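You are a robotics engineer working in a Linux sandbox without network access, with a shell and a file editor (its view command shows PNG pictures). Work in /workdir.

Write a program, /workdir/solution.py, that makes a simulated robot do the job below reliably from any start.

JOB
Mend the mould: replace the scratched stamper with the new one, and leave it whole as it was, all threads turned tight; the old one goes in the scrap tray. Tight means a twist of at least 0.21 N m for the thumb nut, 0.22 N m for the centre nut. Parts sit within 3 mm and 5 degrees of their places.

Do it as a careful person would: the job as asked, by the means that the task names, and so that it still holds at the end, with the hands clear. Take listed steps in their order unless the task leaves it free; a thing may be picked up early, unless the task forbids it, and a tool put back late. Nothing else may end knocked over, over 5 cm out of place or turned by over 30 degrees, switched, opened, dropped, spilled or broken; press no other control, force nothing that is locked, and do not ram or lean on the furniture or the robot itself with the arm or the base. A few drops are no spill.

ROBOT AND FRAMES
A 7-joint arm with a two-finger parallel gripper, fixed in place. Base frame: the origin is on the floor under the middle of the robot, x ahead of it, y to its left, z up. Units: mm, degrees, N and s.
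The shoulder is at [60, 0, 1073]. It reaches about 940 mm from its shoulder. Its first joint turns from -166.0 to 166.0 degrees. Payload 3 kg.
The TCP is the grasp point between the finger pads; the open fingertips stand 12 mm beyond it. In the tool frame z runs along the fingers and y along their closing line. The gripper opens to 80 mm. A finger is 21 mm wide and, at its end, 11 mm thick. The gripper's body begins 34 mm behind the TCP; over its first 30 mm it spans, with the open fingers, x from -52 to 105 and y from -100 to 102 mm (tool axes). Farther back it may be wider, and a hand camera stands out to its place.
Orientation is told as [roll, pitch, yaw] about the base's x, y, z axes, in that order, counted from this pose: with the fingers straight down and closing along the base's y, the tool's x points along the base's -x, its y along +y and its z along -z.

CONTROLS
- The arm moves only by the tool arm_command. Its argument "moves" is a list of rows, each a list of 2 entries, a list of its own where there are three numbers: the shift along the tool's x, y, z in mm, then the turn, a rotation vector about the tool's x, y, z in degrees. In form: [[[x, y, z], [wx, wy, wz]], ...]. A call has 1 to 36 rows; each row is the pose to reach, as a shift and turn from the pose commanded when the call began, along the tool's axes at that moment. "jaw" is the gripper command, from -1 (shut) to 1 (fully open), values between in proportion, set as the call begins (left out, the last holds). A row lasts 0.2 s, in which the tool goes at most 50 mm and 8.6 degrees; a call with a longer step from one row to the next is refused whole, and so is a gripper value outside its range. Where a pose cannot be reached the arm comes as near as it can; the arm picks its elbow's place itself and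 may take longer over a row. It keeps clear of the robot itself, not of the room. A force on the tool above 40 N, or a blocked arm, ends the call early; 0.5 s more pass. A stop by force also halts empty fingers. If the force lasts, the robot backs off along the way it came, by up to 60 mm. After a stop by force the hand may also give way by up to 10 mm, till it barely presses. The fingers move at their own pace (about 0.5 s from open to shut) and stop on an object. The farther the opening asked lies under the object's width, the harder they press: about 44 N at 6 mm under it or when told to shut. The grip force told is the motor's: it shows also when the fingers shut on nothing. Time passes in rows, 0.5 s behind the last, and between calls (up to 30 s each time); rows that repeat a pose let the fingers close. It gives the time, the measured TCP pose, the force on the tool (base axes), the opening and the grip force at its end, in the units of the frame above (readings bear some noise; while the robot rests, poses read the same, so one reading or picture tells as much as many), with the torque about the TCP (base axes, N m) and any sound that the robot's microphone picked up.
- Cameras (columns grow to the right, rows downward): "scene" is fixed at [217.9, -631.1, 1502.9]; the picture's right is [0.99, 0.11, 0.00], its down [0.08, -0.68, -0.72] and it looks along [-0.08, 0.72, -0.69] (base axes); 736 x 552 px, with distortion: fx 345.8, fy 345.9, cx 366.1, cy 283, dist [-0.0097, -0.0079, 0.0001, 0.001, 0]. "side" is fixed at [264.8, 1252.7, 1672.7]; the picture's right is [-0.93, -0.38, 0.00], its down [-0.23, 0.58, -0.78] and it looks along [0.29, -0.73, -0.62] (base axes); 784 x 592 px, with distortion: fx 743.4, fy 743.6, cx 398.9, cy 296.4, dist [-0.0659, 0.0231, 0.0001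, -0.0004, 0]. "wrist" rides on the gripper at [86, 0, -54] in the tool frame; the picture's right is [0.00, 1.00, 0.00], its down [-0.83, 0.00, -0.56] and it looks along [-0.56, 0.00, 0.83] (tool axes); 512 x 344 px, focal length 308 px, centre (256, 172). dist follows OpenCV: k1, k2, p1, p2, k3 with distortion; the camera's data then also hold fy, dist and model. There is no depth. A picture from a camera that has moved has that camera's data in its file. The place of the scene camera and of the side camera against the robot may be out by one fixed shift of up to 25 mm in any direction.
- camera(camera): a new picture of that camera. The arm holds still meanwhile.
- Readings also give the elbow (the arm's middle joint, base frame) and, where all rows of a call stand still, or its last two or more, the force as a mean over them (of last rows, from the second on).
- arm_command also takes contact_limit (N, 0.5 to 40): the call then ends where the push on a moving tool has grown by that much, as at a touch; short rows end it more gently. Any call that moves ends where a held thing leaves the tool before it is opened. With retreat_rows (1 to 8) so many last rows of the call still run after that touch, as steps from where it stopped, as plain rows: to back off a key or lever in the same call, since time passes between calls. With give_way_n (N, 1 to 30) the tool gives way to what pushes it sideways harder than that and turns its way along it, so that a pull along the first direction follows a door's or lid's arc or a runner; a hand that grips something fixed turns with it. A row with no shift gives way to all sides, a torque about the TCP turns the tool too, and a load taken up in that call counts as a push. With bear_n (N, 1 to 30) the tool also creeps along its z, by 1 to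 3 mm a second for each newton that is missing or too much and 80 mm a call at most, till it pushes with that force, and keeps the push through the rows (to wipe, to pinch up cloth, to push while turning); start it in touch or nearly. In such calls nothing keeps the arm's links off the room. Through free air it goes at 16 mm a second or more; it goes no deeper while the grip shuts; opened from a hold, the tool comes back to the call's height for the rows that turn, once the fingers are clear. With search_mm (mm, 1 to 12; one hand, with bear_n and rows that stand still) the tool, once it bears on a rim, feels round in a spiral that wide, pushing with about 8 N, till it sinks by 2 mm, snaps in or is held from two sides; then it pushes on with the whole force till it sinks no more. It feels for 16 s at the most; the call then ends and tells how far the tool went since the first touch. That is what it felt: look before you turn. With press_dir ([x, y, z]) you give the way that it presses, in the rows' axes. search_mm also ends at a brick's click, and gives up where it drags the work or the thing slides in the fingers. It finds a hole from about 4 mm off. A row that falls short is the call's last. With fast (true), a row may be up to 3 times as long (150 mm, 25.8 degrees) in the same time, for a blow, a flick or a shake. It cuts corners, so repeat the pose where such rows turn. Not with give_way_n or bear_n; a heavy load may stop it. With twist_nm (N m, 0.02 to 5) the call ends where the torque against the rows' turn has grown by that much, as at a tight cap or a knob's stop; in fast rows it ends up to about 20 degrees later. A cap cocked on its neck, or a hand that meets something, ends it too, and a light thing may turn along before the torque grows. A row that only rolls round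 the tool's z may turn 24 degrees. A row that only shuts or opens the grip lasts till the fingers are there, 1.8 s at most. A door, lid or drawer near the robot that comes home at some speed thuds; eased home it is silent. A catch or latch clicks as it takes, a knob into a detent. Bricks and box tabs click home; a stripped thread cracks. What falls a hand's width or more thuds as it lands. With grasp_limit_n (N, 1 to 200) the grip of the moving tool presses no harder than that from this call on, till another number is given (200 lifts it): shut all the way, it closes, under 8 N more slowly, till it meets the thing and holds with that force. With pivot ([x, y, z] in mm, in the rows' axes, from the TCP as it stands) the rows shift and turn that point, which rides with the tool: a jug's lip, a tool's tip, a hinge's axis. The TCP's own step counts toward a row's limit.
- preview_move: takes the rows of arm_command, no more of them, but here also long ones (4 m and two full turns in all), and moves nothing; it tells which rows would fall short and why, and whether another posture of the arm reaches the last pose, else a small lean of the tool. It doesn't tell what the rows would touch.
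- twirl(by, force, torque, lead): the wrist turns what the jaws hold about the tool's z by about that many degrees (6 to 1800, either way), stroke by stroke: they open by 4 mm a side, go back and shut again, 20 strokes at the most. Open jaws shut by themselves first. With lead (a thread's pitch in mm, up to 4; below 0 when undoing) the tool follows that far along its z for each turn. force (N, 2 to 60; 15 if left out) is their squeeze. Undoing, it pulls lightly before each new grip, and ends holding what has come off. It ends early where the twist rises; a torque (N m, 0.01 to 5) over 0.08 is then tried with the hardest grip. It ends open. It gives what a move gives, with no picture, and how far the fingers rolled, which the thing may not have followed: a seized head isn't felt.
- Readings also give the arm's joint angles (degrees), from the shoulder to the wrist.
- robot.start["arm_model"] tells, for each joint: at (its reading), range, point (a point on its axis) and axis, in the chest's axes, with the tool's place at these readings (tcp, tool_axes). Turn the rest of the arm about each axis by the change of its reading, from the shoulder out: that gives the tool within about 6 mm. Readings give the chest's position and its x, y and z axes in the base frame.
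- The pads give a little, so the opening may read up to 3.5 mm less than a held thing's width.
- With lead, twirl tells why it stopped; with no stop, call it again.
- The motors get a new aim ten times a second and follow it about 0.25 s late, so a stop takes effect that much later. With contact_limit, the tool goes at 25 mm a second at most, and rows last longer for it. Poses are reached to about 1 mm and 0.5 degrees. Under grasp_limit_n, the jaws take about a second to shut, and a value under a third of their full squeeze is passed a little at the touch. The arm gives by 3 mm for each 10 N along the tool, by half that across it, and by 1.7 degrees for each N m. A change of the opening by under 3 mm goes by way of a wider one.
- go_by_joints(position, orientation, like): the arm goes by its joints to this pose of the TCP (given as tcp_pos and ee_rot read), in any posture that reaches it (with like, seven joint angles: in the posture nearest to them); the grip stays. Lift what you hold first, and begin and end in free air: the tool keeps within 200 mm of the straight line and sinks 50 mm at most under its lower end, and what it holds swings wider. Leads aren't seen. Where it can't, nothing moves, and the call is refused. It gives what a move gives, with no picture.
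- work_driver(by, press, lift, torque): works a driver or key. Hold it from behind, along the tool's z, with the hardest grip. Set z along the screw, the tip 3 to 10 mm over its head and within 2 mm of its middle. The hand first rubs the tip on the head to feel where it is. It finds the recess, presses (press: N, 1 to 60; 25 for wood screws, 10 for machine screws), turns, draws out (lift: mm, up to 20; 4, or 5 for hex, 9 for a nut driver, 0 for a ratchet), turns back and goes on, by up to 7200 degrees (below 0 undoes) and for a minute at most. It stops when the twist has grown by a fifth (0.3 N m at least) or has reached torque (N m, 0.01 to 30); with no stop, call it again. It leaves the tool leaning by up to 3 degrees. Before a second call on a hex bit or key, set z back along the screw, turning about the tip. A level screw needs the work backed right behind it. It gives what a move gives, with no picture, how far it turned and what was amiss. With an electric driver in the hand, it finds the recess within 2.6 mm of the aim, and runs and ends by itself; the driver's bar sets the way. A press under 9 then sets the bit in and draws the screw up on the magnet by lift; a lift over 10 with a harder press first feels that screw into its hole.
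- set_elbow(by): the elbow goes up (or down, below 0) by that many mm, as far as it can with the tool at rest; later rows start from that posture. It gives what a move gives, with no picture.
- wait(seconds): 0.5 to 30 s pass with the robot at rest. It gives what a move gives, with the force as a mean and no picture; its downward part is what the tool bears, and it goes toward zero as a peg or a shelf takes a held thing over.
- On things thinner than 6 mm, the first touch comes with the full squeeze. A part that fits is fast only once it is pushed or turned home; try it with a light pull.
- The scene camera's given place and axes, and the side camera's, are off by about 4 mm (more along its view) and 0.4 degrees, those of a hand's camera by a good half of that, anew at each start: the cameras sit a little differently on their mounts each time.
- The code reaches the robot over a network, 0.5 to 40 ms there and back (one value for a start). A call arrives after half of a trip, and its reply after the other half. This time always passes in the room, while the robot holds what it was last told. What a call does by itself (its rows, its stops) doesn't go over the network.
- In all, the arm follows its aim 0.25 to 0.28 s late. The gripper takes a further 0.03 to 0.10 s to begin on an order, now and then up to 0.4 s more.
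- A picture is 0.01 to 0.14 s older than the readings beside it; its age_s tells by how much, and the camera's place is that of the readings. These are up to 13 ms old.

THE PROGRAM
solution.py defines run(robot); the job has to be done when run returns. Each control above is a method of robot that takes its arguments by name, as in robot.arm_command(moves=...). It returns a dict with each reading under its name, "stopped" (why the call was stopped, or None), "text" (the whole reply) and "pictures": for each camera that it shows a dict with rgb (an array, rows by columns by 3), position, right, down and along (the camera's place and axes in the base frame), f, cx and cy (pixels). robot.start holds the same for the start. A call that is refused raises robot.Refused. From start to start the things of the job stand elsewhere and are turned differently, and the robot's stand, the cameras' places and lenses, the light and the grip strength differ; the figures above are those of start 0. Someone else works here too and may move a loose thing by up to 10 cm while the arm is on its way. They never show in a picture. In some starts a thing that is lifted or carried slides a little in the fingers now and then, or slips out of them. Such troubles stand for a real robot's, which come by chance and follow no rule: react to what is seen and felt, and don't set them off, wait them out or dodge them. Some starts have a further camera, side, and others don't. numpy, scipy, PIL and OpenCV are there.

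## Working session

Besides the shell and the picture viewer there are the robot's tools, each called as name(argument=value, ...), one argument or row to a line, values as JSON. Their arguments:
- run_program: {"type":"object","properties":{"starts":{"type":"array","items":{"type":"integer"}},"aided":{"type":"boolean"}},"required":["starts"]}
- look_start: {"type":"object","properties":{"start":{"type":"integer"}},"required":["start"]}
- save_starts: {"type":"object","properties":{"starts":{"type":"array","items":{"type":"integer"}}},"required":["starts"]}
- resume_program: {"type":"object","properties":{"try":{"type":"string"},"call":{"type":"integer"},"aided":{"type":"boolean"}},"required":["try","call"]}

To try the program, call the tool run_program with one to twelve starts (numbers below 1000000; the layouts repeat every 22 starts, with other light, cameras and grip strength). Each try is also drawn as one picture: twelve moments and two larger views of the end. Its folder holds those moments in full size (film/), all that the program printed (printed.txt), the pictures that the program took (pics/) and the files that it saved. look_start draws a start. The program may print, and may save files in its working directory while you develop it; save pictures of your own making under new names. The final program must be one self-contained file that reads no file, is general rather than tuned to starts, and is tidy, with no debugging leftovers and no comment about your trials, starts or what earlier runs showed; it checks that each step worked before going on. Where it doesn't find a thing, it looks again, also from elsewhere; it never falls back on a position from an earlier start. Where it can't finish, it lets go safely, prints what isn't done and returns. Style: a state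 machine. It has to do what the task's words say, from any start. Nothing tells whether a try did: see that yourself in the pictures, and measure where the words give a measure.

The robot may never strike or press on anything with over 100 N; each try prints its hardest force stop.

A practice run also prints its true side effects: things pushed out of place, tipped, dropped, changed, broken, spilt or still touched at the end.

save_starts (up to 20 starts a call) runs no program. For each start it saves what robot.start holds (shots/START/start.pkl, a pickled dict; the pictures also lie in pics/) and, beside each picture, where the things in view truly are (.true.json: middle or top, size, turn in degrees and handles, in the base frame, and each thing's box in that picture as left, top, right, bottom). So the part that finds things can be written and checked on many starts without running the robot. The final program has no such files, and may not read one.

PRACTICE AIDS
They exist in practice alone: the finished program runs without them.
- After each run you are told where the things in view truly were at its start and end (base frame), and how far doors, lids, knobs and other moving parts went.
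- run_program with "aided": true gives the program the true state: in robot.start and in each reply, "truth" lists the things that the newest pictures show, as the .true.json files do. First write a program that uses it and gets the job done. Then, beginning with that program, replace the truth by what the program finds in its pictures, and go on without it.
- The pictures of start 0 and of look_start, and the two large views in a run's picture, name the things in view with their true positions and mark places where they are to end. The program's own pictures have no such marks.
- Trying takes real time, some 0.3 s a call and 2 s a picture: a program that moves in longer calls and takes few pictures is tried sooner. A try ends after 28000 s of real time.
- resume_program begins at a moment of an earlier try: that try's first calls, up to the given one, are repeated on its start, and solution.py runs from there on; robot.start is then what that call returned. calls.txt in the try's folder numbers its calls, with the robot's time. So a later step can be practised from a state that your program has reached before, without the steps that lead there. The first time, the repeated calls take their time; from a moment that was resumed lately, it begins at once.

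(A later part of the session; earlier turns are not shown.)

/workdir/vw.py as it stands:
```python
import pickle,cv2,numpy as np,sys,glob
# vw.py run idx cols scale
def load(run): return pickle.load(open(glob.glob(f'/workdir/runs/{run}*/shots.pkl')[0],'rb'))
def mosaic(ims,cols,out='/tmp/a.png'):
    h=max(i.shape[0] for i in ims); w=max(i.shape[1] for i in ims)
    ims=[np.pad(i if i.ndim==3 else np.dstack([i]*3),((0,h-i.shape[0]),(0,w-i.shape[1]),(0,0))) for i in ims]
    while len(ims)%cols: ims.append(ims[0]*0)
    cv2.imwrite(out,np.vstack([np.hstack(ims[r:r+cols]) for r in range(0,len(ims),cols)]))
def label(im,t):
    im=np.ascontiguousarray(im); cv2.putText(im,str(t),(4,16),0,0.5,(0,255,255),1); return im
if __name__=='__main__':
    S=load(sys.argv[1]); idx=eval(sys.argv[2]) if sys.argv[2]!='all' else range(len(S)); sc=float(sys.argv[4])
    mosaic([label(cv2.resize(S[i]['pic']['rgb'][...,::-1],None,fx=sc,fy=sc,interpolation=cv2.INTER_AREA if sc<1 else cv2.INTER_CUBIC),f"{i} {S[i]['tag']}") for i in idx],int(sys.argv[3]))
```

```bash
    After a trouble the hand is freed and the state is entered again; it goes on with what is left.
    """

    def __init__(self, robot):
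        self.site = Site(robot)
        self.arm = self.site.arm
        self.scout = Scout(self.site)
        self.handler = Handler(self.site, self.scout)
        self.spanner = Spanner(self.site, self.handler)
        self.thumb_nuts, self.washers = [], []
        self.ring = self.centre_nut = self.old = self.new = None
        self.at_work = None

    def run(self):
        state, troubles = State.SURVEY, Counter()
        try:
            while state is not State.DONE:
                try:
                    state = getattr(self, state.name.lower())()
                except (Trouble, self.site.robot.Refused) as trouble:
                    print(f"{state.name}: {trouble}")
                    troubles[state] += 1
                    if troubles[state] > MOST_TROUBLES:
                        raise GiveUp(trouble) from trouble
                    self.free_hand()
            print("The mould is mended.")
        except GiveUp as reason:
            self.free_hand()
            print(f"Not done from {state.name} on: {reason}.")
            for part in self.site.parts:
                print(f"  The {part.name} is {part.stage.value}.")
        self.withdraw()

    def free_hand(self):
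        """Notes where a lost part went, or lets a held one down; then opens the fingers and rises."""
        site, arm = self.site, self.arm
        try:
            if site.load and arm.held_width:
                arm.feel(site.bench.level + 13.0, force=3.0, speed=15.0)
        except (Trouble, site.robot.Refused):
            pass
        if site.load:
            site.load.part.pos, site.load.part.rot = site.load_pose()
            site.load.part.lost = True
        elif self.at_work and self.at_work.stage is Stage.PARKED:
            self.at_work.stage = Stage.LOOSE
        site.load, arm.held_width = None, None
        try:
            arm.set_jaw(min(arm.width + SPARE, 80.0))
            arm.rise(arm.pos[2] + 35.0, speed=25.0, contact_limit=12.0)
        except (Trouble, site.robot.Refused):
            pass

    def withdraw(self):
        if self.site.bench:
            try:
                self.arm.rise(self.site.bench.face[2] + 150.0)
            except (Trouble, self.site.robot.Refused):
                print("The hand could not be drawn back further.")

    # ------------------------------------------------------------ steps shared by the states

    def on_own_stud(self, nut):
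        return apart(nut.pos, nut.seat) < 3.0 and nut.pos[2] < nut.seat[2] + 11.0

    def take_off(self, part):
        """Takes a part off the mould, or from where it fell, and lays it on the bench."""
        self.at_work = part
        for _ in range(5):
            if part.stage is Stage.LOOSE:
                self.scout.locate(part)
            if part.stage is Stage.PARKED:
                return
            if part.kind in (THUMB_NUT, CENTRE_NUT) and self.on_own_stud(part):
                self.spanner.unscrew(part)
                self.handler.park_load()
            else:
                self.handler.park(part)
        raise Trouble(f"the {part.name} does not lie flat")

    def put_on(self, part):
        """Puts a washer, the ring or the new stamper at its place."""
        self.at_work = part
        if part.stage is Stage.FITTED:
            return
        self.scout.locate(part)
        if norm(part.pos - part.seat) > 3.5 or not self.scout.is_seated(part):
            rots = [self.site.bench.rot] if part.kind is RING else turn_z(np.array(ANY_TURN))
            self.handler.fetch(part, part.seat, rots)
            self.handler.slip_on(part)
            if not self.scout.is_seated(part):
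                raise Trouble(f"the {part.name} is not at its place")
        part.pos, part.rot, part.stage = part.seat, self.site.bench.rot, Stage.FITTED

    def screw_on(self, nut):
        """Runs a nut down its stud till it is snug."""
        self.at_work = nut
        if nut.stage in (Stage.FITTED, Stage.TIGHT):
            return
        plan = self.spanner.plan(nut)
        if nut.stage is not Stage.MOUNTED:
            self.scout.locate(nut)
        if self.on_own_stud(nut):
            self.spanner.unscrew(nut)
        else:
            self.handler.fetch(nut, nut.seat, turn_z(np.array(ANY_TURN)), [plan.lean])
        self.spanner.run_down(nut, plan, self.spanner.start_thread(nut, plan))
        if not self.scout.is_seated(nut):
            raise Trouble(f"the {nut.name} binds before it is home")
        nut.pos, nut.stage = nut.seat, Stage.FITTED

    def tighten(self, nut):
        self.at_work = nut
        if nut.stage is not Stage.TIGHT:
            self.spanner.tighten(nut)
            nut.stage = Stage.TIGHT

    def is_scrapped(self):
        """Looks whether the old stamper lies flat inside the tray."""
        old, bench = self.old, self.site.bench
        self.scout.locate(old)
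        return (bench.in_tray(old.pos) > STAMPER.radius and tilt_of(old.rot) < 3.0
                and old.pos[2] < bench.level + TRAY_FLOOR + STAMPER.height / 2 + 3.0)

    # ------------------------------------------------------------ the states

    def survey(self):
        site = self.site
        site.bench, site.parts = None, []
        face, rot, views = self.scout.find_mould()
        site.bench = Bench(face, rot)

        def part(name, kind, stud=np.zeros(3)):
            seat = face + rot @ stud + SEATS[kind] * UP
            site.parts.append(Part(name, kind, seat, seat, rot))
            return site.parts[-1]

        self.thumb_nuts = [part(f"thumb nut {k + 1}", THUMB_NUT, stud) for k, stud in enumerate(STUDS)]
        self.washers = [part(f"washer {k + 1}", WASHER, stud) for k, stud in enumerate(STUDS)]
        self.ring, self.centre_nut = part("clamp ring", RING), part("centre nut", CENTRE_NUT)
        self.old = part("scratched stamper", STAMPER)
        place = self.scout.survey(views)
        self.new = part("new stamper", STAMPER)
        self.new.pos, self.new.stage = place, Stage.PARKED
        site.bench.add_fixtures(self.new)
        self.scout.locate(self.new)
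        self.scout.find_tray()
        self.handler.ring_spot(self.ring)
        return State.UNSCREW_THUMB_NUTS

    def unscrew_thumb_nuts(self):
        for nut in self.thumb_nuts:
            self.take_off(nut)
        return State.LIFT_WASHERS

    def lift_washers(self):
        for washer in self.washers:
            self.take_off(washer)
        return State.LIFT_RING

    def lift_ring(self):
        self.take_off(self.ring)
        self.handler.kept_free = []
        return State.UNSCREW_CENTRE_NUT

    def unscrew_centre_nut(self):
        self.take_off(self.centre_nut)
        return State.SCRAP_OLD_STAMPER

    def scrap_old_stamper(self):
        old, site = self.old, self.site
        self.at_work = old
        self.scout.find_tray()
        if old.stage is Stage.MOUNTED or not self.is_scrapped():
            goal = site.bench.tray[0] + (TRAY_FLOOR + STAMPER.height / 2) * UP
            self.handler.fetch(old, goal, turn_z(np.array(ANY_TURN)))
            site.travel(*self.handler.release_pose(goal))
            self.handler.measure_load()
            self.handler.set_down(*self.handler.release_pose(goal))
            old.pos, old.rot, old.flat = at_height(old.pos, goal[2]), np.eye(3), True
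            self.scout.find_tray()
            if not self.is_scrapped():
                raise Trouble("the scratched stamper is not inside the tray")
        old.stage = Stage.SCRAPPED
        return State.FIT_NEW_STAMPER

    def fit_new_stamper(self):
        self.put_on(self.new)
        return State.SCREW_ON_CENTRE_NUT

    def screw_on_centre_nut(self):
        self.screw_on(self.centre_nut)
        self.tighten(self.centre_nut)
        return State.FIT_RING

    def fit_ring(self):
        self.put_on(self.ring)
        return State.FIT_WASHERS

    def fit_washers(self):
        for washer in self.washers:
            self.put_on(washer)
        return State.SCREW_ON_THUMB_NUTS

    def screw_on_thumb_nuts(self):
        for nut in self.thumb_nuts:
            self.screw_on(nut)
        return State.TIGHTEN_THUMB_NUTS

    def tighten_thumb_nuts(self):
        for nut in self.thumb_nuts:
            self.tighten(nut)
        return State.INSPECT

    def inspect(self):
        bench = self.site.bench
        self.scout.find_tray()
        if not self.is_scrapped():
            self.old.stage = Stage.LOOSE
            return State.SCRAP_OLD_STAMPER
        view = self.site.look(bench.face, 330.0, lean=-10.0)
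        if find_pose([view], WHOLE_MOULD, bench.face, bench.rot, (2, 2, 2), (0, 0, 1))[2] < WELL_SEEN:
            raise GiveUp("the mould does not look whole")
        return State.DONE


def run(robot):
    Job(robot).run()
E
python3 - <<'E'
s=open('/workdir/src/a_base.py').read()
s=s.replace("from copy import copy\n","from collections import Counter\nfrom copy import copy\n")
open('/workdir/src/a_base.py','w').write(s)

s=open('/workdir/src/b_parts.py').read()
s=s.replace("    turns: float = 0.0      # the length of a nut's thread, counted when it came off\n","    lost: bool = False      # it has fallen and not been seen since\n")
open('/workdir/src/b_parts.py','w').write(s)

s=open('/workdir/src/c_vision.py').read()
a=s.index("    found = []\n    while len(found) < count"); b=s.index("def search_pose")
s=s[:a]+"    return peaks(places, scores, count, gap, 0.15)\n\n\n"+s[b:]
s=s.replace("def best_places(",'''def peaks(places, scores, count, gap, least):
    """The places, this far apart, with the highest scores, and these scores."""
    found = []
    while len(found) < count and len(scores) and scores.max() > least:
        found.append((places[scores.argmax()], scores.max()))
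        scores = np.where(apart(places, found[-1][0]) <= gap, least, scores)
    return found


def best_places(''')
s=s.replace('''    def aim(self''','''    def learn_bench(self, view, places):
        """Takes the bench's colour from places of which most are bare."""
        pixels = view.project(places)[view.colour_at("bench", places)[1] > 0]
        light, warmth = view.read(view.light, pixels), view.read(view.warmth, pixels)
        alike = (abs(warmth - self.bench[1]) < 0.25) & (abs(np.log(light / self.bench[0])) < 0.6)
        if alike.sum() > 10:
            self.bench = (float(np.median(light[alike])), float(np.median(warmth[alike])))

    def aim(self''')
open('/workdir/src/c_vision.py','w').write(s)

s=open('/workdir/src/d_bench.py').read()
s=s.replace('''class Map:''','''def filled(mask):
    """The convex hull of a mask."""
    hull = np.zeros(mask.shape, np.uint8)
    if mask.any():
        cv2.fillConvexPoly(hull, cv2.convexHull(np.argwhere(mask)[:, ::-1].astype(np.int32)), 1)
    return hull > 0


def grown(mask, cells):
    return cv2.dilate(mask.astype(np.uint8), disc(cells)) > 0


class Map:''')
a=s.index("        outline = np.zeros(self.coarse.shape"); b=s.index("    def unseen_place")
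s=s[:a]+'''        return filled(self.bare())

    def strike_out(self, places):
        """Notes that something has come to lie at these places."""
        self.taken[self.coarse.index(places)] = True

'''+s[b:]
s=s.replace("        self.tray = None\n","        self.taken = np.zeros(self.coarse.shape, bool)\n        self.tray = None\n")
s=s.replace("taken = ~self.bare() & top\n","taken = (~self.bare() & top) | grown(self.taken, 3)\n")
s=s.replace("(cv2.dilate(self.bare().astype(np.uint8), disc(2)) > 0)","grown(self.bare(), 2)")
s=s.replace('''            hull = cv2.convexHull(np.argwhere(card)[:, ::-1].astype(np.int32))
            area = cv2.fillConvexPoly(np.zeros(card.shape, np.uint8), hull, 1)
            foot = places[area > 0][off_mould[area > 0].argsort()[:20]].mean(0)
''','''            area = filled(card)
            foot = places[area][off_mould[area].argsort()[:20]].mean(0)
''').replace("wedge * cv2.dilate(area, disc(2))","wedge * grown(area, 2)")
open('/workdir/src/d_bench.py','w').write(s)

s=open('/workdir/src/e_hand.py').read()
s=s.replace("cv2.dilate(bench.top().astype(np.uint8), disc(5)) > 0","grown(bench.top(), 5)").replace("cv2.dilate(bench.top().astype(np.uint8), disc(15)) > 0","grown(bench.top(), 15)")
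s=s.replace("return [part for part in self.parts if part is not but and not (self.load and part is self.load.part)]","held = self.load and self.load.part\n        return [part for part in self.parts if part not in (but, held) and not part.lost]")
s=s.replace("        part.pos, part.rot = pos, rot\n\n    def is_seated","        part.pos, part.rot, part.lost = pos, rot, False\n\n    def is_seated")
open('/workdir/src/e_hand.py','w').write(s)
E
cat > src/dev_hooks.py <<'E'

# ---- development hooks
import pickle, time, traceback, json, os
np.set_printoptions(precision=1,suppress=True,linewidth=220)
_LOG=open('log.txt','w'); _D={'t':0,'truth':[],'n':0,'shots':[],'depth':0}
def log(*a): print('%6.1f #%d'%(_D['t'],_D['n']),' '*_D['depth'],*a,file=_LOG,flush=True)
_SKIP=("stops so far",'time','tcp_pos','ee_rot','force:','ft_torque','gripper_width','finger_force','joint angles','elbow','chest','joints allow','mean force')
_NAMES={'thumb nut':('thumb nut',),'washer':('thick washer',),'centre nut':('centre nut',),'stamper':('stamper','scratched stamper'),'clamp ring':('clamp ring',)}
def _true(kind,pos):
    T=[t for t in _D['truth'] if t['name'] in _NAMES[kind.name]]
    if not T: return ''
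    t=min(T,key=lambda t:norm(np.array(t['centre'])-pos)); return f"ERR {pos-np.array(t['centre'])-(.5*UP if kind is STAMPER else 0)} true tilt {t['tilt']} yaw {t['yaw']}"
class _Spy:
    def __init__(s,r): s._r=r; s.start=r.start; s.Refused=r.Refused; _D['truth']=r.start.get('truth',[])
    def __getattr__(s,name):
        def call(**kw):
            try: r=getattr(s._r,name)(**kw)
            except s.Refused as e: log('REFUSED',e); raise
            _D['n']+=1; _D['t']=r.get('time',_D['t'])
            if name=='camera': _D['truth']=r.get('truth',[])
            else:
                extra=' / '.join(l for l in r['text'].split('\n') if l.strip() and not l.startswith(_SKIP))
                extra=extra.replace("the force on the tool changed by as much as was asked; the commanded pose now lies on the row's line, as far along as the tool got",'CONTACT').replace('; the commanded pose is now the measured one','')
                o={k:v for k,v in kw.items() if k not in('moves','press_dir')}
                log('.',len(kw.get('moves',[])),np.array(kw['moves'][-1]).ravel() if 'moves' in kw else name,o or '','->',r['tcp_pos'],r['ee_rot'],'F',r['force'],'T',r['ft_torque'],'w',r['gripper_width'],r['finger_force'],extra)
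            return r
        return call
def _fmt(a):
    if isinstance(a,Part): return a.name
    if isinstance(a,(float,int,str,bool,Strokes,np.bool_)) or a is None: return str(round(a,2) if isinstance(a,float) else a)
    if isinstance(a,np.ndarray): return str(a) if a.shape==(3,) else ('yaw%.0f/%.0f'%(tool_yaw(a),tilt_of(a)) if a.shape==(3,3) else '..')
    if isinstance(a,(tuple,list)) and len(a)<4: return '('+' '.join(map(_fmt,a))+')'
    return '_'
def _trace(cls,names,after=None):
    for name in names.split():
        def mk(f,name):
            def g(self,*a,**k):
                log('>',name,*map(_fmt,a)); _D['depth']+=1
                try: r=f(self,*a,**k)
                except Exception as e:
                    if not getattr(e,'seen',0): log('!!',name,type(e).__name__,e); e.seen=1
                    raise
                finally: _D['depth']-=1
                x=after(self,name,a,r) if after else ''
                if x or r is not None: log('<',name,_fmt(r),x or '')
                return r
            return g
        setattr(cls,name,mk(getattr(cls,name),name))
def _after(self,name,a,r):
    if name in('locate','examine'): p=a[0]; return f'{p.pos} tilt {np.degrees(np.arccos(min(1,p.rot[2,2]))):.1f} yaw {angle_of(p.rot[:,0]):.1f} flat {p.flat} {_true(p.kind,p.pos)}'
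    if name=='is_seated': return _true(a[0].kind,a[0].seat)
    if name=='measure_load':
        L=self.site.load; p,R=self.site.load_pose(); return f'{L.part.name} in hand {L.pos} tilt {tilt_of(R):.1f} yaw {angle_of(R[:,0]):.1f} {_true(L.part.kind,p)}'
    if name=='find_mould': return f'eye {self.site.eye.offset} bench {self.site.eye.bench} yaw {angle_of(r[1][:,0]):.2f} '+_true(CENTRE_NUT,r[0]+21*UP)
    if name=='find_tray': return str(self.site.bench.tray)
_trace(Scout,'find_mould survey find_tray locate examine is_seated is_bare guesses',_after)
_trace(Handler,'choose_grasp rough_grasp take lift measure_load set_down let_go choose_spot park_load park fetch hover feel_for_hole slip_on',_after)
_trace(Spanner,'plan unscrew comes_off start_thread run_down tighten')
_trace(Job,'free_hand '+' '.join(s.name.lower() for s in State if s is not State.DONE))
_fp=find_pose
def find_pose(views,shape,pos,rot,*a,**k):
    r=_fp(views,shape,pos,rot,*a,**k); log('fit',r[0]-pos,'tilt %.1f'%tilt_of(r[1]),'score %.2f'%r[2]); return r
_shoot=Eye.shoot
def _shoot2(self):
    v=_shoot(self); _D['shots'].append(dict(n=_D['n'],tag=str(_D['n']),p=v.hand[0],R=v.hand[1],w=v.hand[2],pic={k:x for k,x in v.picture.items() if k!='rgb'},truth=_D['truth'],eye=(self.offset,self.axes,self.bench)))
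    pickle.dump(_D['shots'],open('meta.pkl','wb')); log('shot',len(_D['shots'])-1); return v
Eye.shoot=_shoot2
def _map(job):
    b=job.site.bench
    if not b: return
    h=job.site.relief().heights[b.fine.index(b.coarse.places)]-b.level
    im=np.zeros(h.shape+(3,),np.uint8); im[b.steepness>0]=60; im[b.top()]+=30; im[b.bare()]=(200,150,110); im[b.looks['red']]=(0,0,160); im[h>.5]=np.stack([np.clip(255-h,0,255),np.clip(120+h*2,0,255),np.clip(h*4,0,255)],-1)[h>.5]
    for c,r in job.handler.kept_free: im[abs(apart(b.coarse.places,c)-r)<3]=255
    for r in WORK_RANGE+(797,): im[abs(apart(b.coarse.places,SHOULDER)-r)<2]=(0,255,255)
    cv2.imwrite(f"map{_D['n']}.png",im)
for _n in ('lift_ring','fit_new_stamper'):
    def _mk(f):
        def g(self): _map(self); return f(self)
        return g
    setattr(Job,_n,_mk(getattr(Job,_n)))
def run(robot):
    job=Job(_Spy(robot)); _D['job']=job
    try: DEV(job) if 'DEV' in globals() else job.run()
    except Exception: log(traceback.format_exc()); print(traceback.format_exc()[-900:])
    _map(job); log('cpu',time.process_time())
E
cat > build.sh <<'E'
#!/bin/bash
# build.sh [dev [extra.py]]
cd /workdir
cat src/[a-f]_*.py > solution.py
if [ -n "$1" ]; then cat src/dev_hooks.py $2 >> solution.py; fi
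python3 -m py_compile solution.py && (python3 -m pyflakes solution.py 2>/dev/null | head; wc -l solution.py)
E
chmod +x build.sh; sed -i 's/\[a-e\]_/[a-f]_/' lib.py
cat > dev1.py <<'E'
def DEV(job): job.survey()
E
./build.sh dev dev1.py
```

```text
1868 solution.py
```

run_program(
  starts=[6,7,21,12],
  aided=true,
)

```text
start 6: the program ran to its end; ended at 18 s after 9 calls; force stops 0; side effects: none; picture: runs/018_start6/film.png
truly, at the start (base frame, mm): stamper middle [496.0, 336.0, 746.0], turned 138.0 degrees; clamp ring middle [568.0, 550.0, 786.0], turned -90.0 degrees; thick washer middle [672.0, 550.0, 795.0], turned -90.0 degrees; thick washer middle [516.0, 640.0, 795.0], turned -90.0 degrees; thick washer middle [516.0, 460.0, 795.0], turned -90.0 degrees; thumb nut middle [672.0, 550.0, 807.0], turned -90.0 degrees; thumb nut middle [516.0, 640.0, 807.0], turned -90.0 degrees; thumb nut middle [516.0, 460.0, 807.0], turned -90.0 degrees; centre nut middle [568.0, 550.0, 801.0], turned -90.0 degrees; scratched stamper middle [568.0, 550.0, 786.0], turned -90.0 degrees; scrap tray top [770.0, 285.0, 744.0], turned -90.0 degrees
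truly, at the end (base frame, mm): stamper middle [496.0, 336.0, 746.0], turned 138.0 degrees; clamp ring middle [568.0, 550.0, 786.0], turned -90.0 degrees; thick washer middle [672.0, 550.0, 795.0], turned -90.0 degrees; thick washer middle [516.0, 640.0, 795.0], turned -90.0 degrees; thick washer middle [516.0, 460.0, 795.0], turned -90.0 degrees; thumb nut middle [672.0, 550.0, 807.0], turned -90.0 degrees; thumb nut middle [516.0, 640.0, 807.0], turned -90.0 degrees; thumb nut middle [516.0, 460.0, 807.0], turned -90.0 degrees; centre nut middle [568.0, 550.0, 801.0], turned -90.0 degrees; scratched stamper middle [568.0, 550.0, 786.0], turned -90.0 degrees; scrap tray top [770.0, 285.0, 744.0], turned -90.0 degrees; leaflet middle [832.0, 757.0, 873.0], turned -83.0 degrees; scrap tray middle [770.0, 285.0, 751.0], turned -90.0 degrees
.py", line 957, in look
    self.travel(pos, rot)
    ~~~~~~~~~~~^^^^^^^^^^
  File "solution.py", line 929, in travel
    return arm.move(pos, rot, speed)
           ~~~~~~~~^^^^^^^^^^^^^^^^^
  File "solution.py", line 219, in move
    return self.run([way(t) for t in self.shares(rows, speed > 50.0)], **options)
           ~~~~~~~~^^^^^^^^^^^^^^^^^^^^^^^^^^^^^^^^^^^^^^^^^^^^^^^^^^^^^^^^^^^^^^
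  File "solution.py", line 195, in run
    return any(self.send(poses[first:first + MAX_ROWS], **options) for first in range(0, len(poses), MAX_ROWS))
  File "solution.py", line 195, in <genexpr>
    return any(self.send(poses[first:first + MAX_ROWS], **options) for first in range(0, len(poses), MAX_ROWS))
               ~~~~~~~~~^^^^^^^^^^^^^^^^^^^^^^^^^^^^^^^^^^^^^^^^^^
  File "solution.py", line 191, in send
    raise Trouble("a pose was out of reach")
<run_path>.Trouble: a pose was out of reach

start 7: the program ran to its end; ended at 47 s after 22 calls; force stops 0; side effects: none; picture: runs/018_start7/film.png
truly, at the start (base frame, mm): stamper middle [221.0, -425.0, 746.0], turned -166.0 degrees; clamp ring middle [500.0, -468.0, 786.0], turned -180.0 degrees; thick washer middle [500.0, -572.0, 795.0], turned -180.0 degrees; thick washer middle [590.0, -416.0, 795.0], turned 180.0 degrees; thick washer middle [410.0, -416.0, 795.0], turned -180.0 degrees; thumb nut middle [500.0, -572.0, 807.0], turned -180.0 degrees; thumb nut middle [590.0, -416.0, 807.0], turned -180.0 degrees; thumb nut middle [410.0, -416.0, 807.0], turned -180.0 degrees; centre nut middle [500.0, -468.0, 801.0], turned -180.0 degrees; scratched stamper middle [500.0, -468.0, 786.0], turned -180.0 degrees; scrap tray top [235.0, -670.0, 744.0], turned -180.0 degrees
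truly, at the end (base frame, mm): stamper middle [221.0, -425.0, 746.0], turned -166.0 degrees; clamp ring middle [500.0, -468.0, 786.0], turned -180.0 degrees; thick washer middle [500.0, -572.0, 795.0], turned -180.0 degrees; thick washer middle [590.0, -416.0, 795.0], turned 180.0 degrees; thick washer middle [410.0, -416.0, 795.0], turned -180.0 degrees; thumb nut middle [500.0, -572.0, 807.0], turned -180.0 degrees; thumb nut middle [590.0, -416.0, 807.0], turned -180.0 degrees; thumb nut middle [410.0, -416.0, 807.0], turned -180.0 degrees; centre nut middle [500.0, -468.0, 801.0], turned -180.0 degrees; scratched stamper middle [500.0, -468.0, 786.0], turned -180.0 degrees; scrap tray top [235.0, -670.0, 744.0], turned -180.0 degrees; leaflet middle [592.0, -748.0, 873.0], turned -178.0 degrees

start 21: the program ran to its end; ended at 55 s after 30 calls; force stops 0; side effects: none; picture: runs/018_start21/film.png
truly, at the start (base frame, mm): stamper middle [616.0, 39.0, 746.0], turned 167.0 degrees; clamp ring middle [668.0, 350.0, 786.0], turned -90.0 degrees; thick washer middle [772.0, 350.0, 795.0], turned -90.0 degrees; thick washer middle [616.0, 440.0, 795.0], turned -90.0 degrees; thick washer middle [616.0, 260.0, 795.0], turned -90.0 degrees; thumb nut middle [772.0, 350.0, 807.0], turned -90.0 degrees; thumb nut middle [616.0, 440.0, 807.0], turned -90.0 degrees; thumb nut middle [616.0, 260.0, 807.0], turned -90.0 degrees; centre nut middle [668.0, 350.0, 801.0], turned -90.0 degrees; scratched stamper middle [668.0, 350.0, 786.0], turned -90.0 degrees; scrap tray top [870.0, 85.0, 744.0], turned -90.0 degrees
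truly, at the end (base frame, mm): stamper middle [616.0, 39.0, 746.0], turned 167.0 degrees; clamp ring middle [668.0, 350.0, 786.0], turned -90.0 degrees; thick washer middle [772.0, 350.0, 795.0], turned -90.0 degrees; thick washer middle [616.0, 440.0, 795.0], turned -90.0 degrees; thick washer middle [616.0, 260.0, 795.0], turned -90.0 degrees; thumb nut middle [772.0, 350.0, 807.0], turned -90.0 degrees; thumb nut middle [616.0, 440.0, 807.0], turned -90.0 degrees; thumb nut middle [616.0, 260.0, 807.0], turned -90.0 degrees; centre nut middle [668.0, 350.0, 801.0], turned -90.0 degrees; scratched stamper middle [668.0, 350.0, 786.0], turned -90.0 degrees; scrap tray top [870.0, 85.0, 744.0], turned -90.0 degrees

start 12: the program ran to its end; ended at 60 s after 30 calls; force stops 0; side effects: none; picture: runs/018_start12/film.png
truly, at the start (base frame, mm): stamper middle [570.0, 32.0, 746.0], turned -88.0 degrees; clamp ring middle [618.0, 350.0, 786.0], turned -90.0 degrees; thick washer middle [722.0, 350.0, 795.0], turned -90.0 degrees; thick washer middle [566.0, 440.0, 795.0], turned -90.0 degrees; thick washer middle [566.0, 260.0, 795.0], turned -90.0 degrees; thumb nut middle [722.0, 350.0, 807.0], turned -90.0 degrees; thumb nut middle [566.0, 440.0, 807.0], turned -90.0 degrees; thumb nut middle [566.0, 260.0, 807.0], turned -90.0 degrees; centre nut middle [618.0, 350.0, 801.0], turned -90.0 degrees; scratched stamper middle [618.0, 350.0, 786.0], turned -90.0 degrees; scrap tray top [820.0, 85.0, 744.0], turned -90.0 degrees
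truly, at the end (base frame, mm): stamper middle [570.0, 32.0, 746.0], turned -88.0 degrees; clamp ring middle [618.0, 350.0, 786.0], turned -90.0 degrees; thick washer middle [722.0, 350.0, 795.0], turned -90.0 degrees; thick washer middle [566.0, 440.0, 795.0], turned -90.0 degrees; thick washer middle [566.0, 260.0, 795.0], turned -90.0 degrees; thumb nut middle [722.0, 350.0, 807.0], turned -90.0 degrees; thumb nut middle [566.0, 440.0, 807.0], turned -90.0 degrees; thumb nut middle [566.0, 260.0, 807.0], turned -90.0 degrees; centre nut middle [618.0, 350.0, 801.0], turned -90.0 degrees; scratched stamper middle [618.0, 350.0, 786.0], turned -90.0 degrees; scrap tray top [820.0, 85.0, 744.0], turned -90.0 degrees; leaflet middle [924.0, 481.0, 873.0], turned -85.0 degrees
```

```bash
cd /workdir && wc -l src/*; for s in 6 7 21 12; do echo == $s; grep -v '^ *[0-9.]* #[0-9]* *\. \|shot' runs/018_start$s/log.txt | grep -v '^ \{2,\}[a-zA-Z~]\|File' | cut -c1-220; done; grep -B3 'out of reach' runs/018_start6/log.txt | head -8 | cut -c1-600; python3 - <<'E'
import glob,cv2,sys; sys.path.insert(0,'/workdir')
from vw import *
mosaic([cv2.resize(cv2.imread(f),None,fx=1.3,fy=1.3) for f in sorted(glob.glob('/workdir/runs/018*/map*.png'))],3)
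E
```

```text
  257 src/a_base.py
  142 src/b_parts.py
  313 src/c_vision.py
  171 src/d_bench.py
    6 src/dev_head.py
   85 src/dev_hooks.py
  645 src/e_hand.py
  254 src/f_job.py
 1873 total
== 6
   0.0 #0  > survey
   0.0 #0   > find_mould
   6.1 #2    fit [-0.3 -0.2  1.2] tilt 0.0 score 0.92
  17.6 #9    !! find_mould Trouble a pose was out of reach
  17.6 #9  Traceback (most recent call last):
<run_path>.Trouble: a pose was out of reach

  17.6 #9  cpu 4.712642342
== 7
   0.0 #0  > survey
   0.0 #0   > find_mould
   5.6 #2    fit [-0.1  0.   1.4] tilt 0.0 score 0.89
  27.1 #16    fit [-0.1  0.   0.1] tilt 0.2 score 0.89
  27.1 #16    fit [ 0.7 -1.4  0.7] tilt 0.2 score 0.84
  27.1 #16    fit [-0.8 -5.4  1. ] tilt 0.1 score 0.88
  27.1 #16    fit [ 1.1 -3.1  1.2] tilt 0.1 score 0.90
  27.1 #16    fit [-2.3  2.1  1.3] tilt 0.3 score 0.91
  27.1 #16    fit [-7.5 -0.7  1.7] tilt 0.3 score 0.90
  27.1 #16    fit [-4.7  1.7  2.2] tilt 0.2 score 0.75
  27.1 #16    fit [-6.1 -4.9  1. ] tilt 0.4 score 0.91
  27.1 #16   < find_mould ([ 500.2 -467.8  779.6] yaw30/0 _) eye [ 87.2  -1.1 -56.9] bench (104.35237121582031, -0.12024593353271484) yaw 30.19 ERR [ 0.2  0.2 -0.4] true tilt 0 yaw -180.0
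  27.1 #16   > survey _
  27.1 #16   < survey [ 220.2 -427.8  746.1] 
  27.1 #16   > locate new stamper
  40.4 #18    fit [-0.2  3.5  0. ] tilt 0.0 score 0.84
  40.4 #18   < locate None [ 220.  -424.3  746.1] tilt 0.0 yaw 30.2 flat True ERR [-1.   0.7 -0.4] true tilt 0 yaw -166.0
  40.4 #18   > find_tray
  43.0 #20   < find_tray None (array([ 236.7, -669.4,  739.6]), 90.0, array([224., 236.]))
  43.0 #20   > choose_spot clamp ring
  43.0 #20   < choose_spot [ 764.2 -411.8  739.6] 
  46.8 #22   > is_bare _ [ 764.2 -411.8  739.6] 121.0
  46.8 #22   < is_bare True 
  46.8 #22  < survey _ 
  46.8 #22  cpu 12.419348014
== 21
   0.0 #0  > survey
   0.0 #0   > find_mould
   5.2 #2    fit [-0.2 -0.1  0.7] tilt 0.0 score 0.93
  26.8 #16    fit [ 0.2  0.1 -0.4] tilt 0.4 score 0.93
  26.8 #16    fit [-1.9 -0.6 -1.2] tilt 0.2 score 0.91
  26.8 #16    fit [-2.7  0.4 -0.7] tilt 0.4 score 0.90
  26.8 #16    fit [-1.8 -0.6 -0.4] tilt 0.4 score 0.92
  26.8 #16    fit [-0.6  0.8 -0.1] tilt 0.4 score 0.92
  26.8 #16    fit [-1.5  1.2 -0.1] tilt 0.3 score 0.91
  26.8 #16    fit [-0.8  0.5  0.5] tilt 0.3 score 0.79
  26.8 #16    fit [-2.1  0.4  0.2] tilt 0.5 score 0.92
  26.8 #16   < find_mould ([668.1 349.6 780.5] yaw0/0 _) eye [ 84.5   0.2 -52.4] bench (103.0727310180664, -0.04586219787597656) yaw 0.01 ERR [ 0.1 -0.4  0.5] true tilt 0 yaw -90.0
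  26.8 #16   > survey _
  37.9 #18   < survey [992.1 509.6 747. ] 
  37.9 #18   > locate new stamper
  42.1 #20    fit [3.6 0.2 0. ] tilt 0.0 score 0.34
  44.1 #22    > guesses new stamper _
  44.1 #22    < guesses ([1001.9  485.6  747. ] [1043.9  371.6  747. ] [959.9 599.6 747. ]) 
  44.1 #22    > examine new stamper [1001.9  485.6  747. ] 28.67
  46.5 #26     fit [ 31.8  27.3 -35.9] tilt 3.4 score 0.38
  46.5 #26     fit [ -0.6 -17.1   8.6] tilt 9.7 score 0.39
  46.5 #26     fit [-34.4  11.7 -19.5] tilt 27.2 score 0.54
  46.5 #26     fit [-17.7  28.9  36.2] tilt 29.7 score 0.70
  46.5 #26     fit [ 21.5  12.7 -24. ] tilt 1.0 score 0.36
  46.5 #26     fit [ 35.2  26.5 -37.4] tilt 4.3 score 0.40
  46.5 #26     fit [ 34.9  26.4 -37. ] tilt 4.2 score 0.40
  46.5 #26    < examine True [984.1 514.4 783.2] tilt 29.7 yaw -3.6 flat False ERR [316.1 164.4  -3.3] true tilt 0 yaw -90.0
  46.5 #26   < locate None [984.1 514.4 783.2] tilt 29.7 yaw -3.6 flat False ERR [316.1 164.4  -3.3] true tilt 0 yaw -90.0
  46.5 #26   > find_tray
  51.7 #28   < find_tray None (array([870.1,  85.6, 740.5]), 90.0, array([234., 222.]))
  51.7 #28   > choose_spot clamp ring
  51.7 #28   < choose_spot [628.1 625.6 740.5] 
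  55.5 #30   > is_bare _ [628.1 625.6 740.5] 121.0
  55.5 #30   < is_bare True 
  55.5 #30  < survey _ 
  55.5 #30  cpu 14.90996096
== 12
   0.0 #0  > survey
   0.0 #0   > find_mould
   6.9 #2    fit [-0.1 -0.4  0.7] tilt 0.0 score 0.91
  28.7 #16    fit [ 0.2  0.1 -0.3] tilt 0.4 score 0.91
  28.7 #16    fit [ 1.  -1.  -0.7] tilt 0.2 score 0.89
  28.7 #16    fit [ 1.7 -7.4  0. ] tilt 0.3 score 0.89
  28.7 #16    fit [-2.9 -4.1 -1.7] tilt 0.4 score 0.92
  28.7 #16    fit [-1.5 -1.2 -2.3] tilt 0.4 score 0.93
  28.7 #16    fit [-4.4 -3.  -1.4] tilt 0.2 score 0.91
  28.7 #16    fit [-6.8  0.2  0.6] tilt 0.6 score 0.76
  28.7 #16    fit [-4.4 -5.7 -1.6] tilt 0.2 score 0.91
  28.7 #16   < find_mould ([617.9 349.5 780.4] yaw-0/0 _) eye [ 88.3   0.2 -60.8] bench (133.15005493164062, -0.21589040756225586) yaw -0.04 ERR [-0.1 -0.5  0.4] true tilt 0 yaw -90.0
  28.7 #16   > survey _
  49.6 #24   < survey [565.9  29.5 746.9] 
  49.6 #24   > locate new stamper
  53.6 #26    fit [ 3.7  2.2 -0. ] tilt 0.0 score 0.88
  53.6 #26   < locate None [569.6  31.7 746.9] tilt 0.0 yaw -0.0 flat True ERR [-0.4 -0.3  0.4] true tilt 0 yaw -88.0
  53.6 #26   > find_tray
  56.2 #28   < find_tray None (array([820.1,  83.7, 740.4]), 0.0, array([226., 236.]))
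  56.2 #28   > choose_spot clamp ring
  56.2 #28   < choose_spot [585.9 633.5 740.4] 
  60.2 #30   > is_bare _ [585.9 633.5 740.4] 121.0
  60.2 #30   < is_bare True 
  60.2 #30  < survey _ 
  60.2 #30  cpu 14.342849846
  12.2 #6    shot 2
  15.0 #7    . 11 [-115.1  -16.7   38.    -0.3   49.5   20.7]  -> [599.4, 507.5, 929.4] [-0.1, 26.3, -53.0] F [-0.1, 0.3, 0.3] T [0.0, -0.03, 0.01] w 79.8 0.0 
  15.0 #8    shot 3
  17.6 #9    . 23 [  55.1    2.6   18.4   46.5   -5.6 -142.8]  -> [585.7, 527.6, 929.6] [-0.1, 19.4, 7.3] F [-0.2, 0.1, 0.0] T [0.01, 0.01, -0.01] w 79.8 0.0 out of reach, approached as far as the arm can: row 10 (row 10: the arm is stretched; short by 4.0 mm and 7.0 degrees)
  17.6 #9    !! find_mould Trouble a pose was out of reach
--
    return any(self.send(poses[first:first + MAX_ROWS], **options) for first in range(0, len(poses), MAX_ROWS))
               ~~~~~~~~~^^^^^^^^^^^^^^^^^^^^^^^^^^^^^^^^^^^^^^^^^^
```

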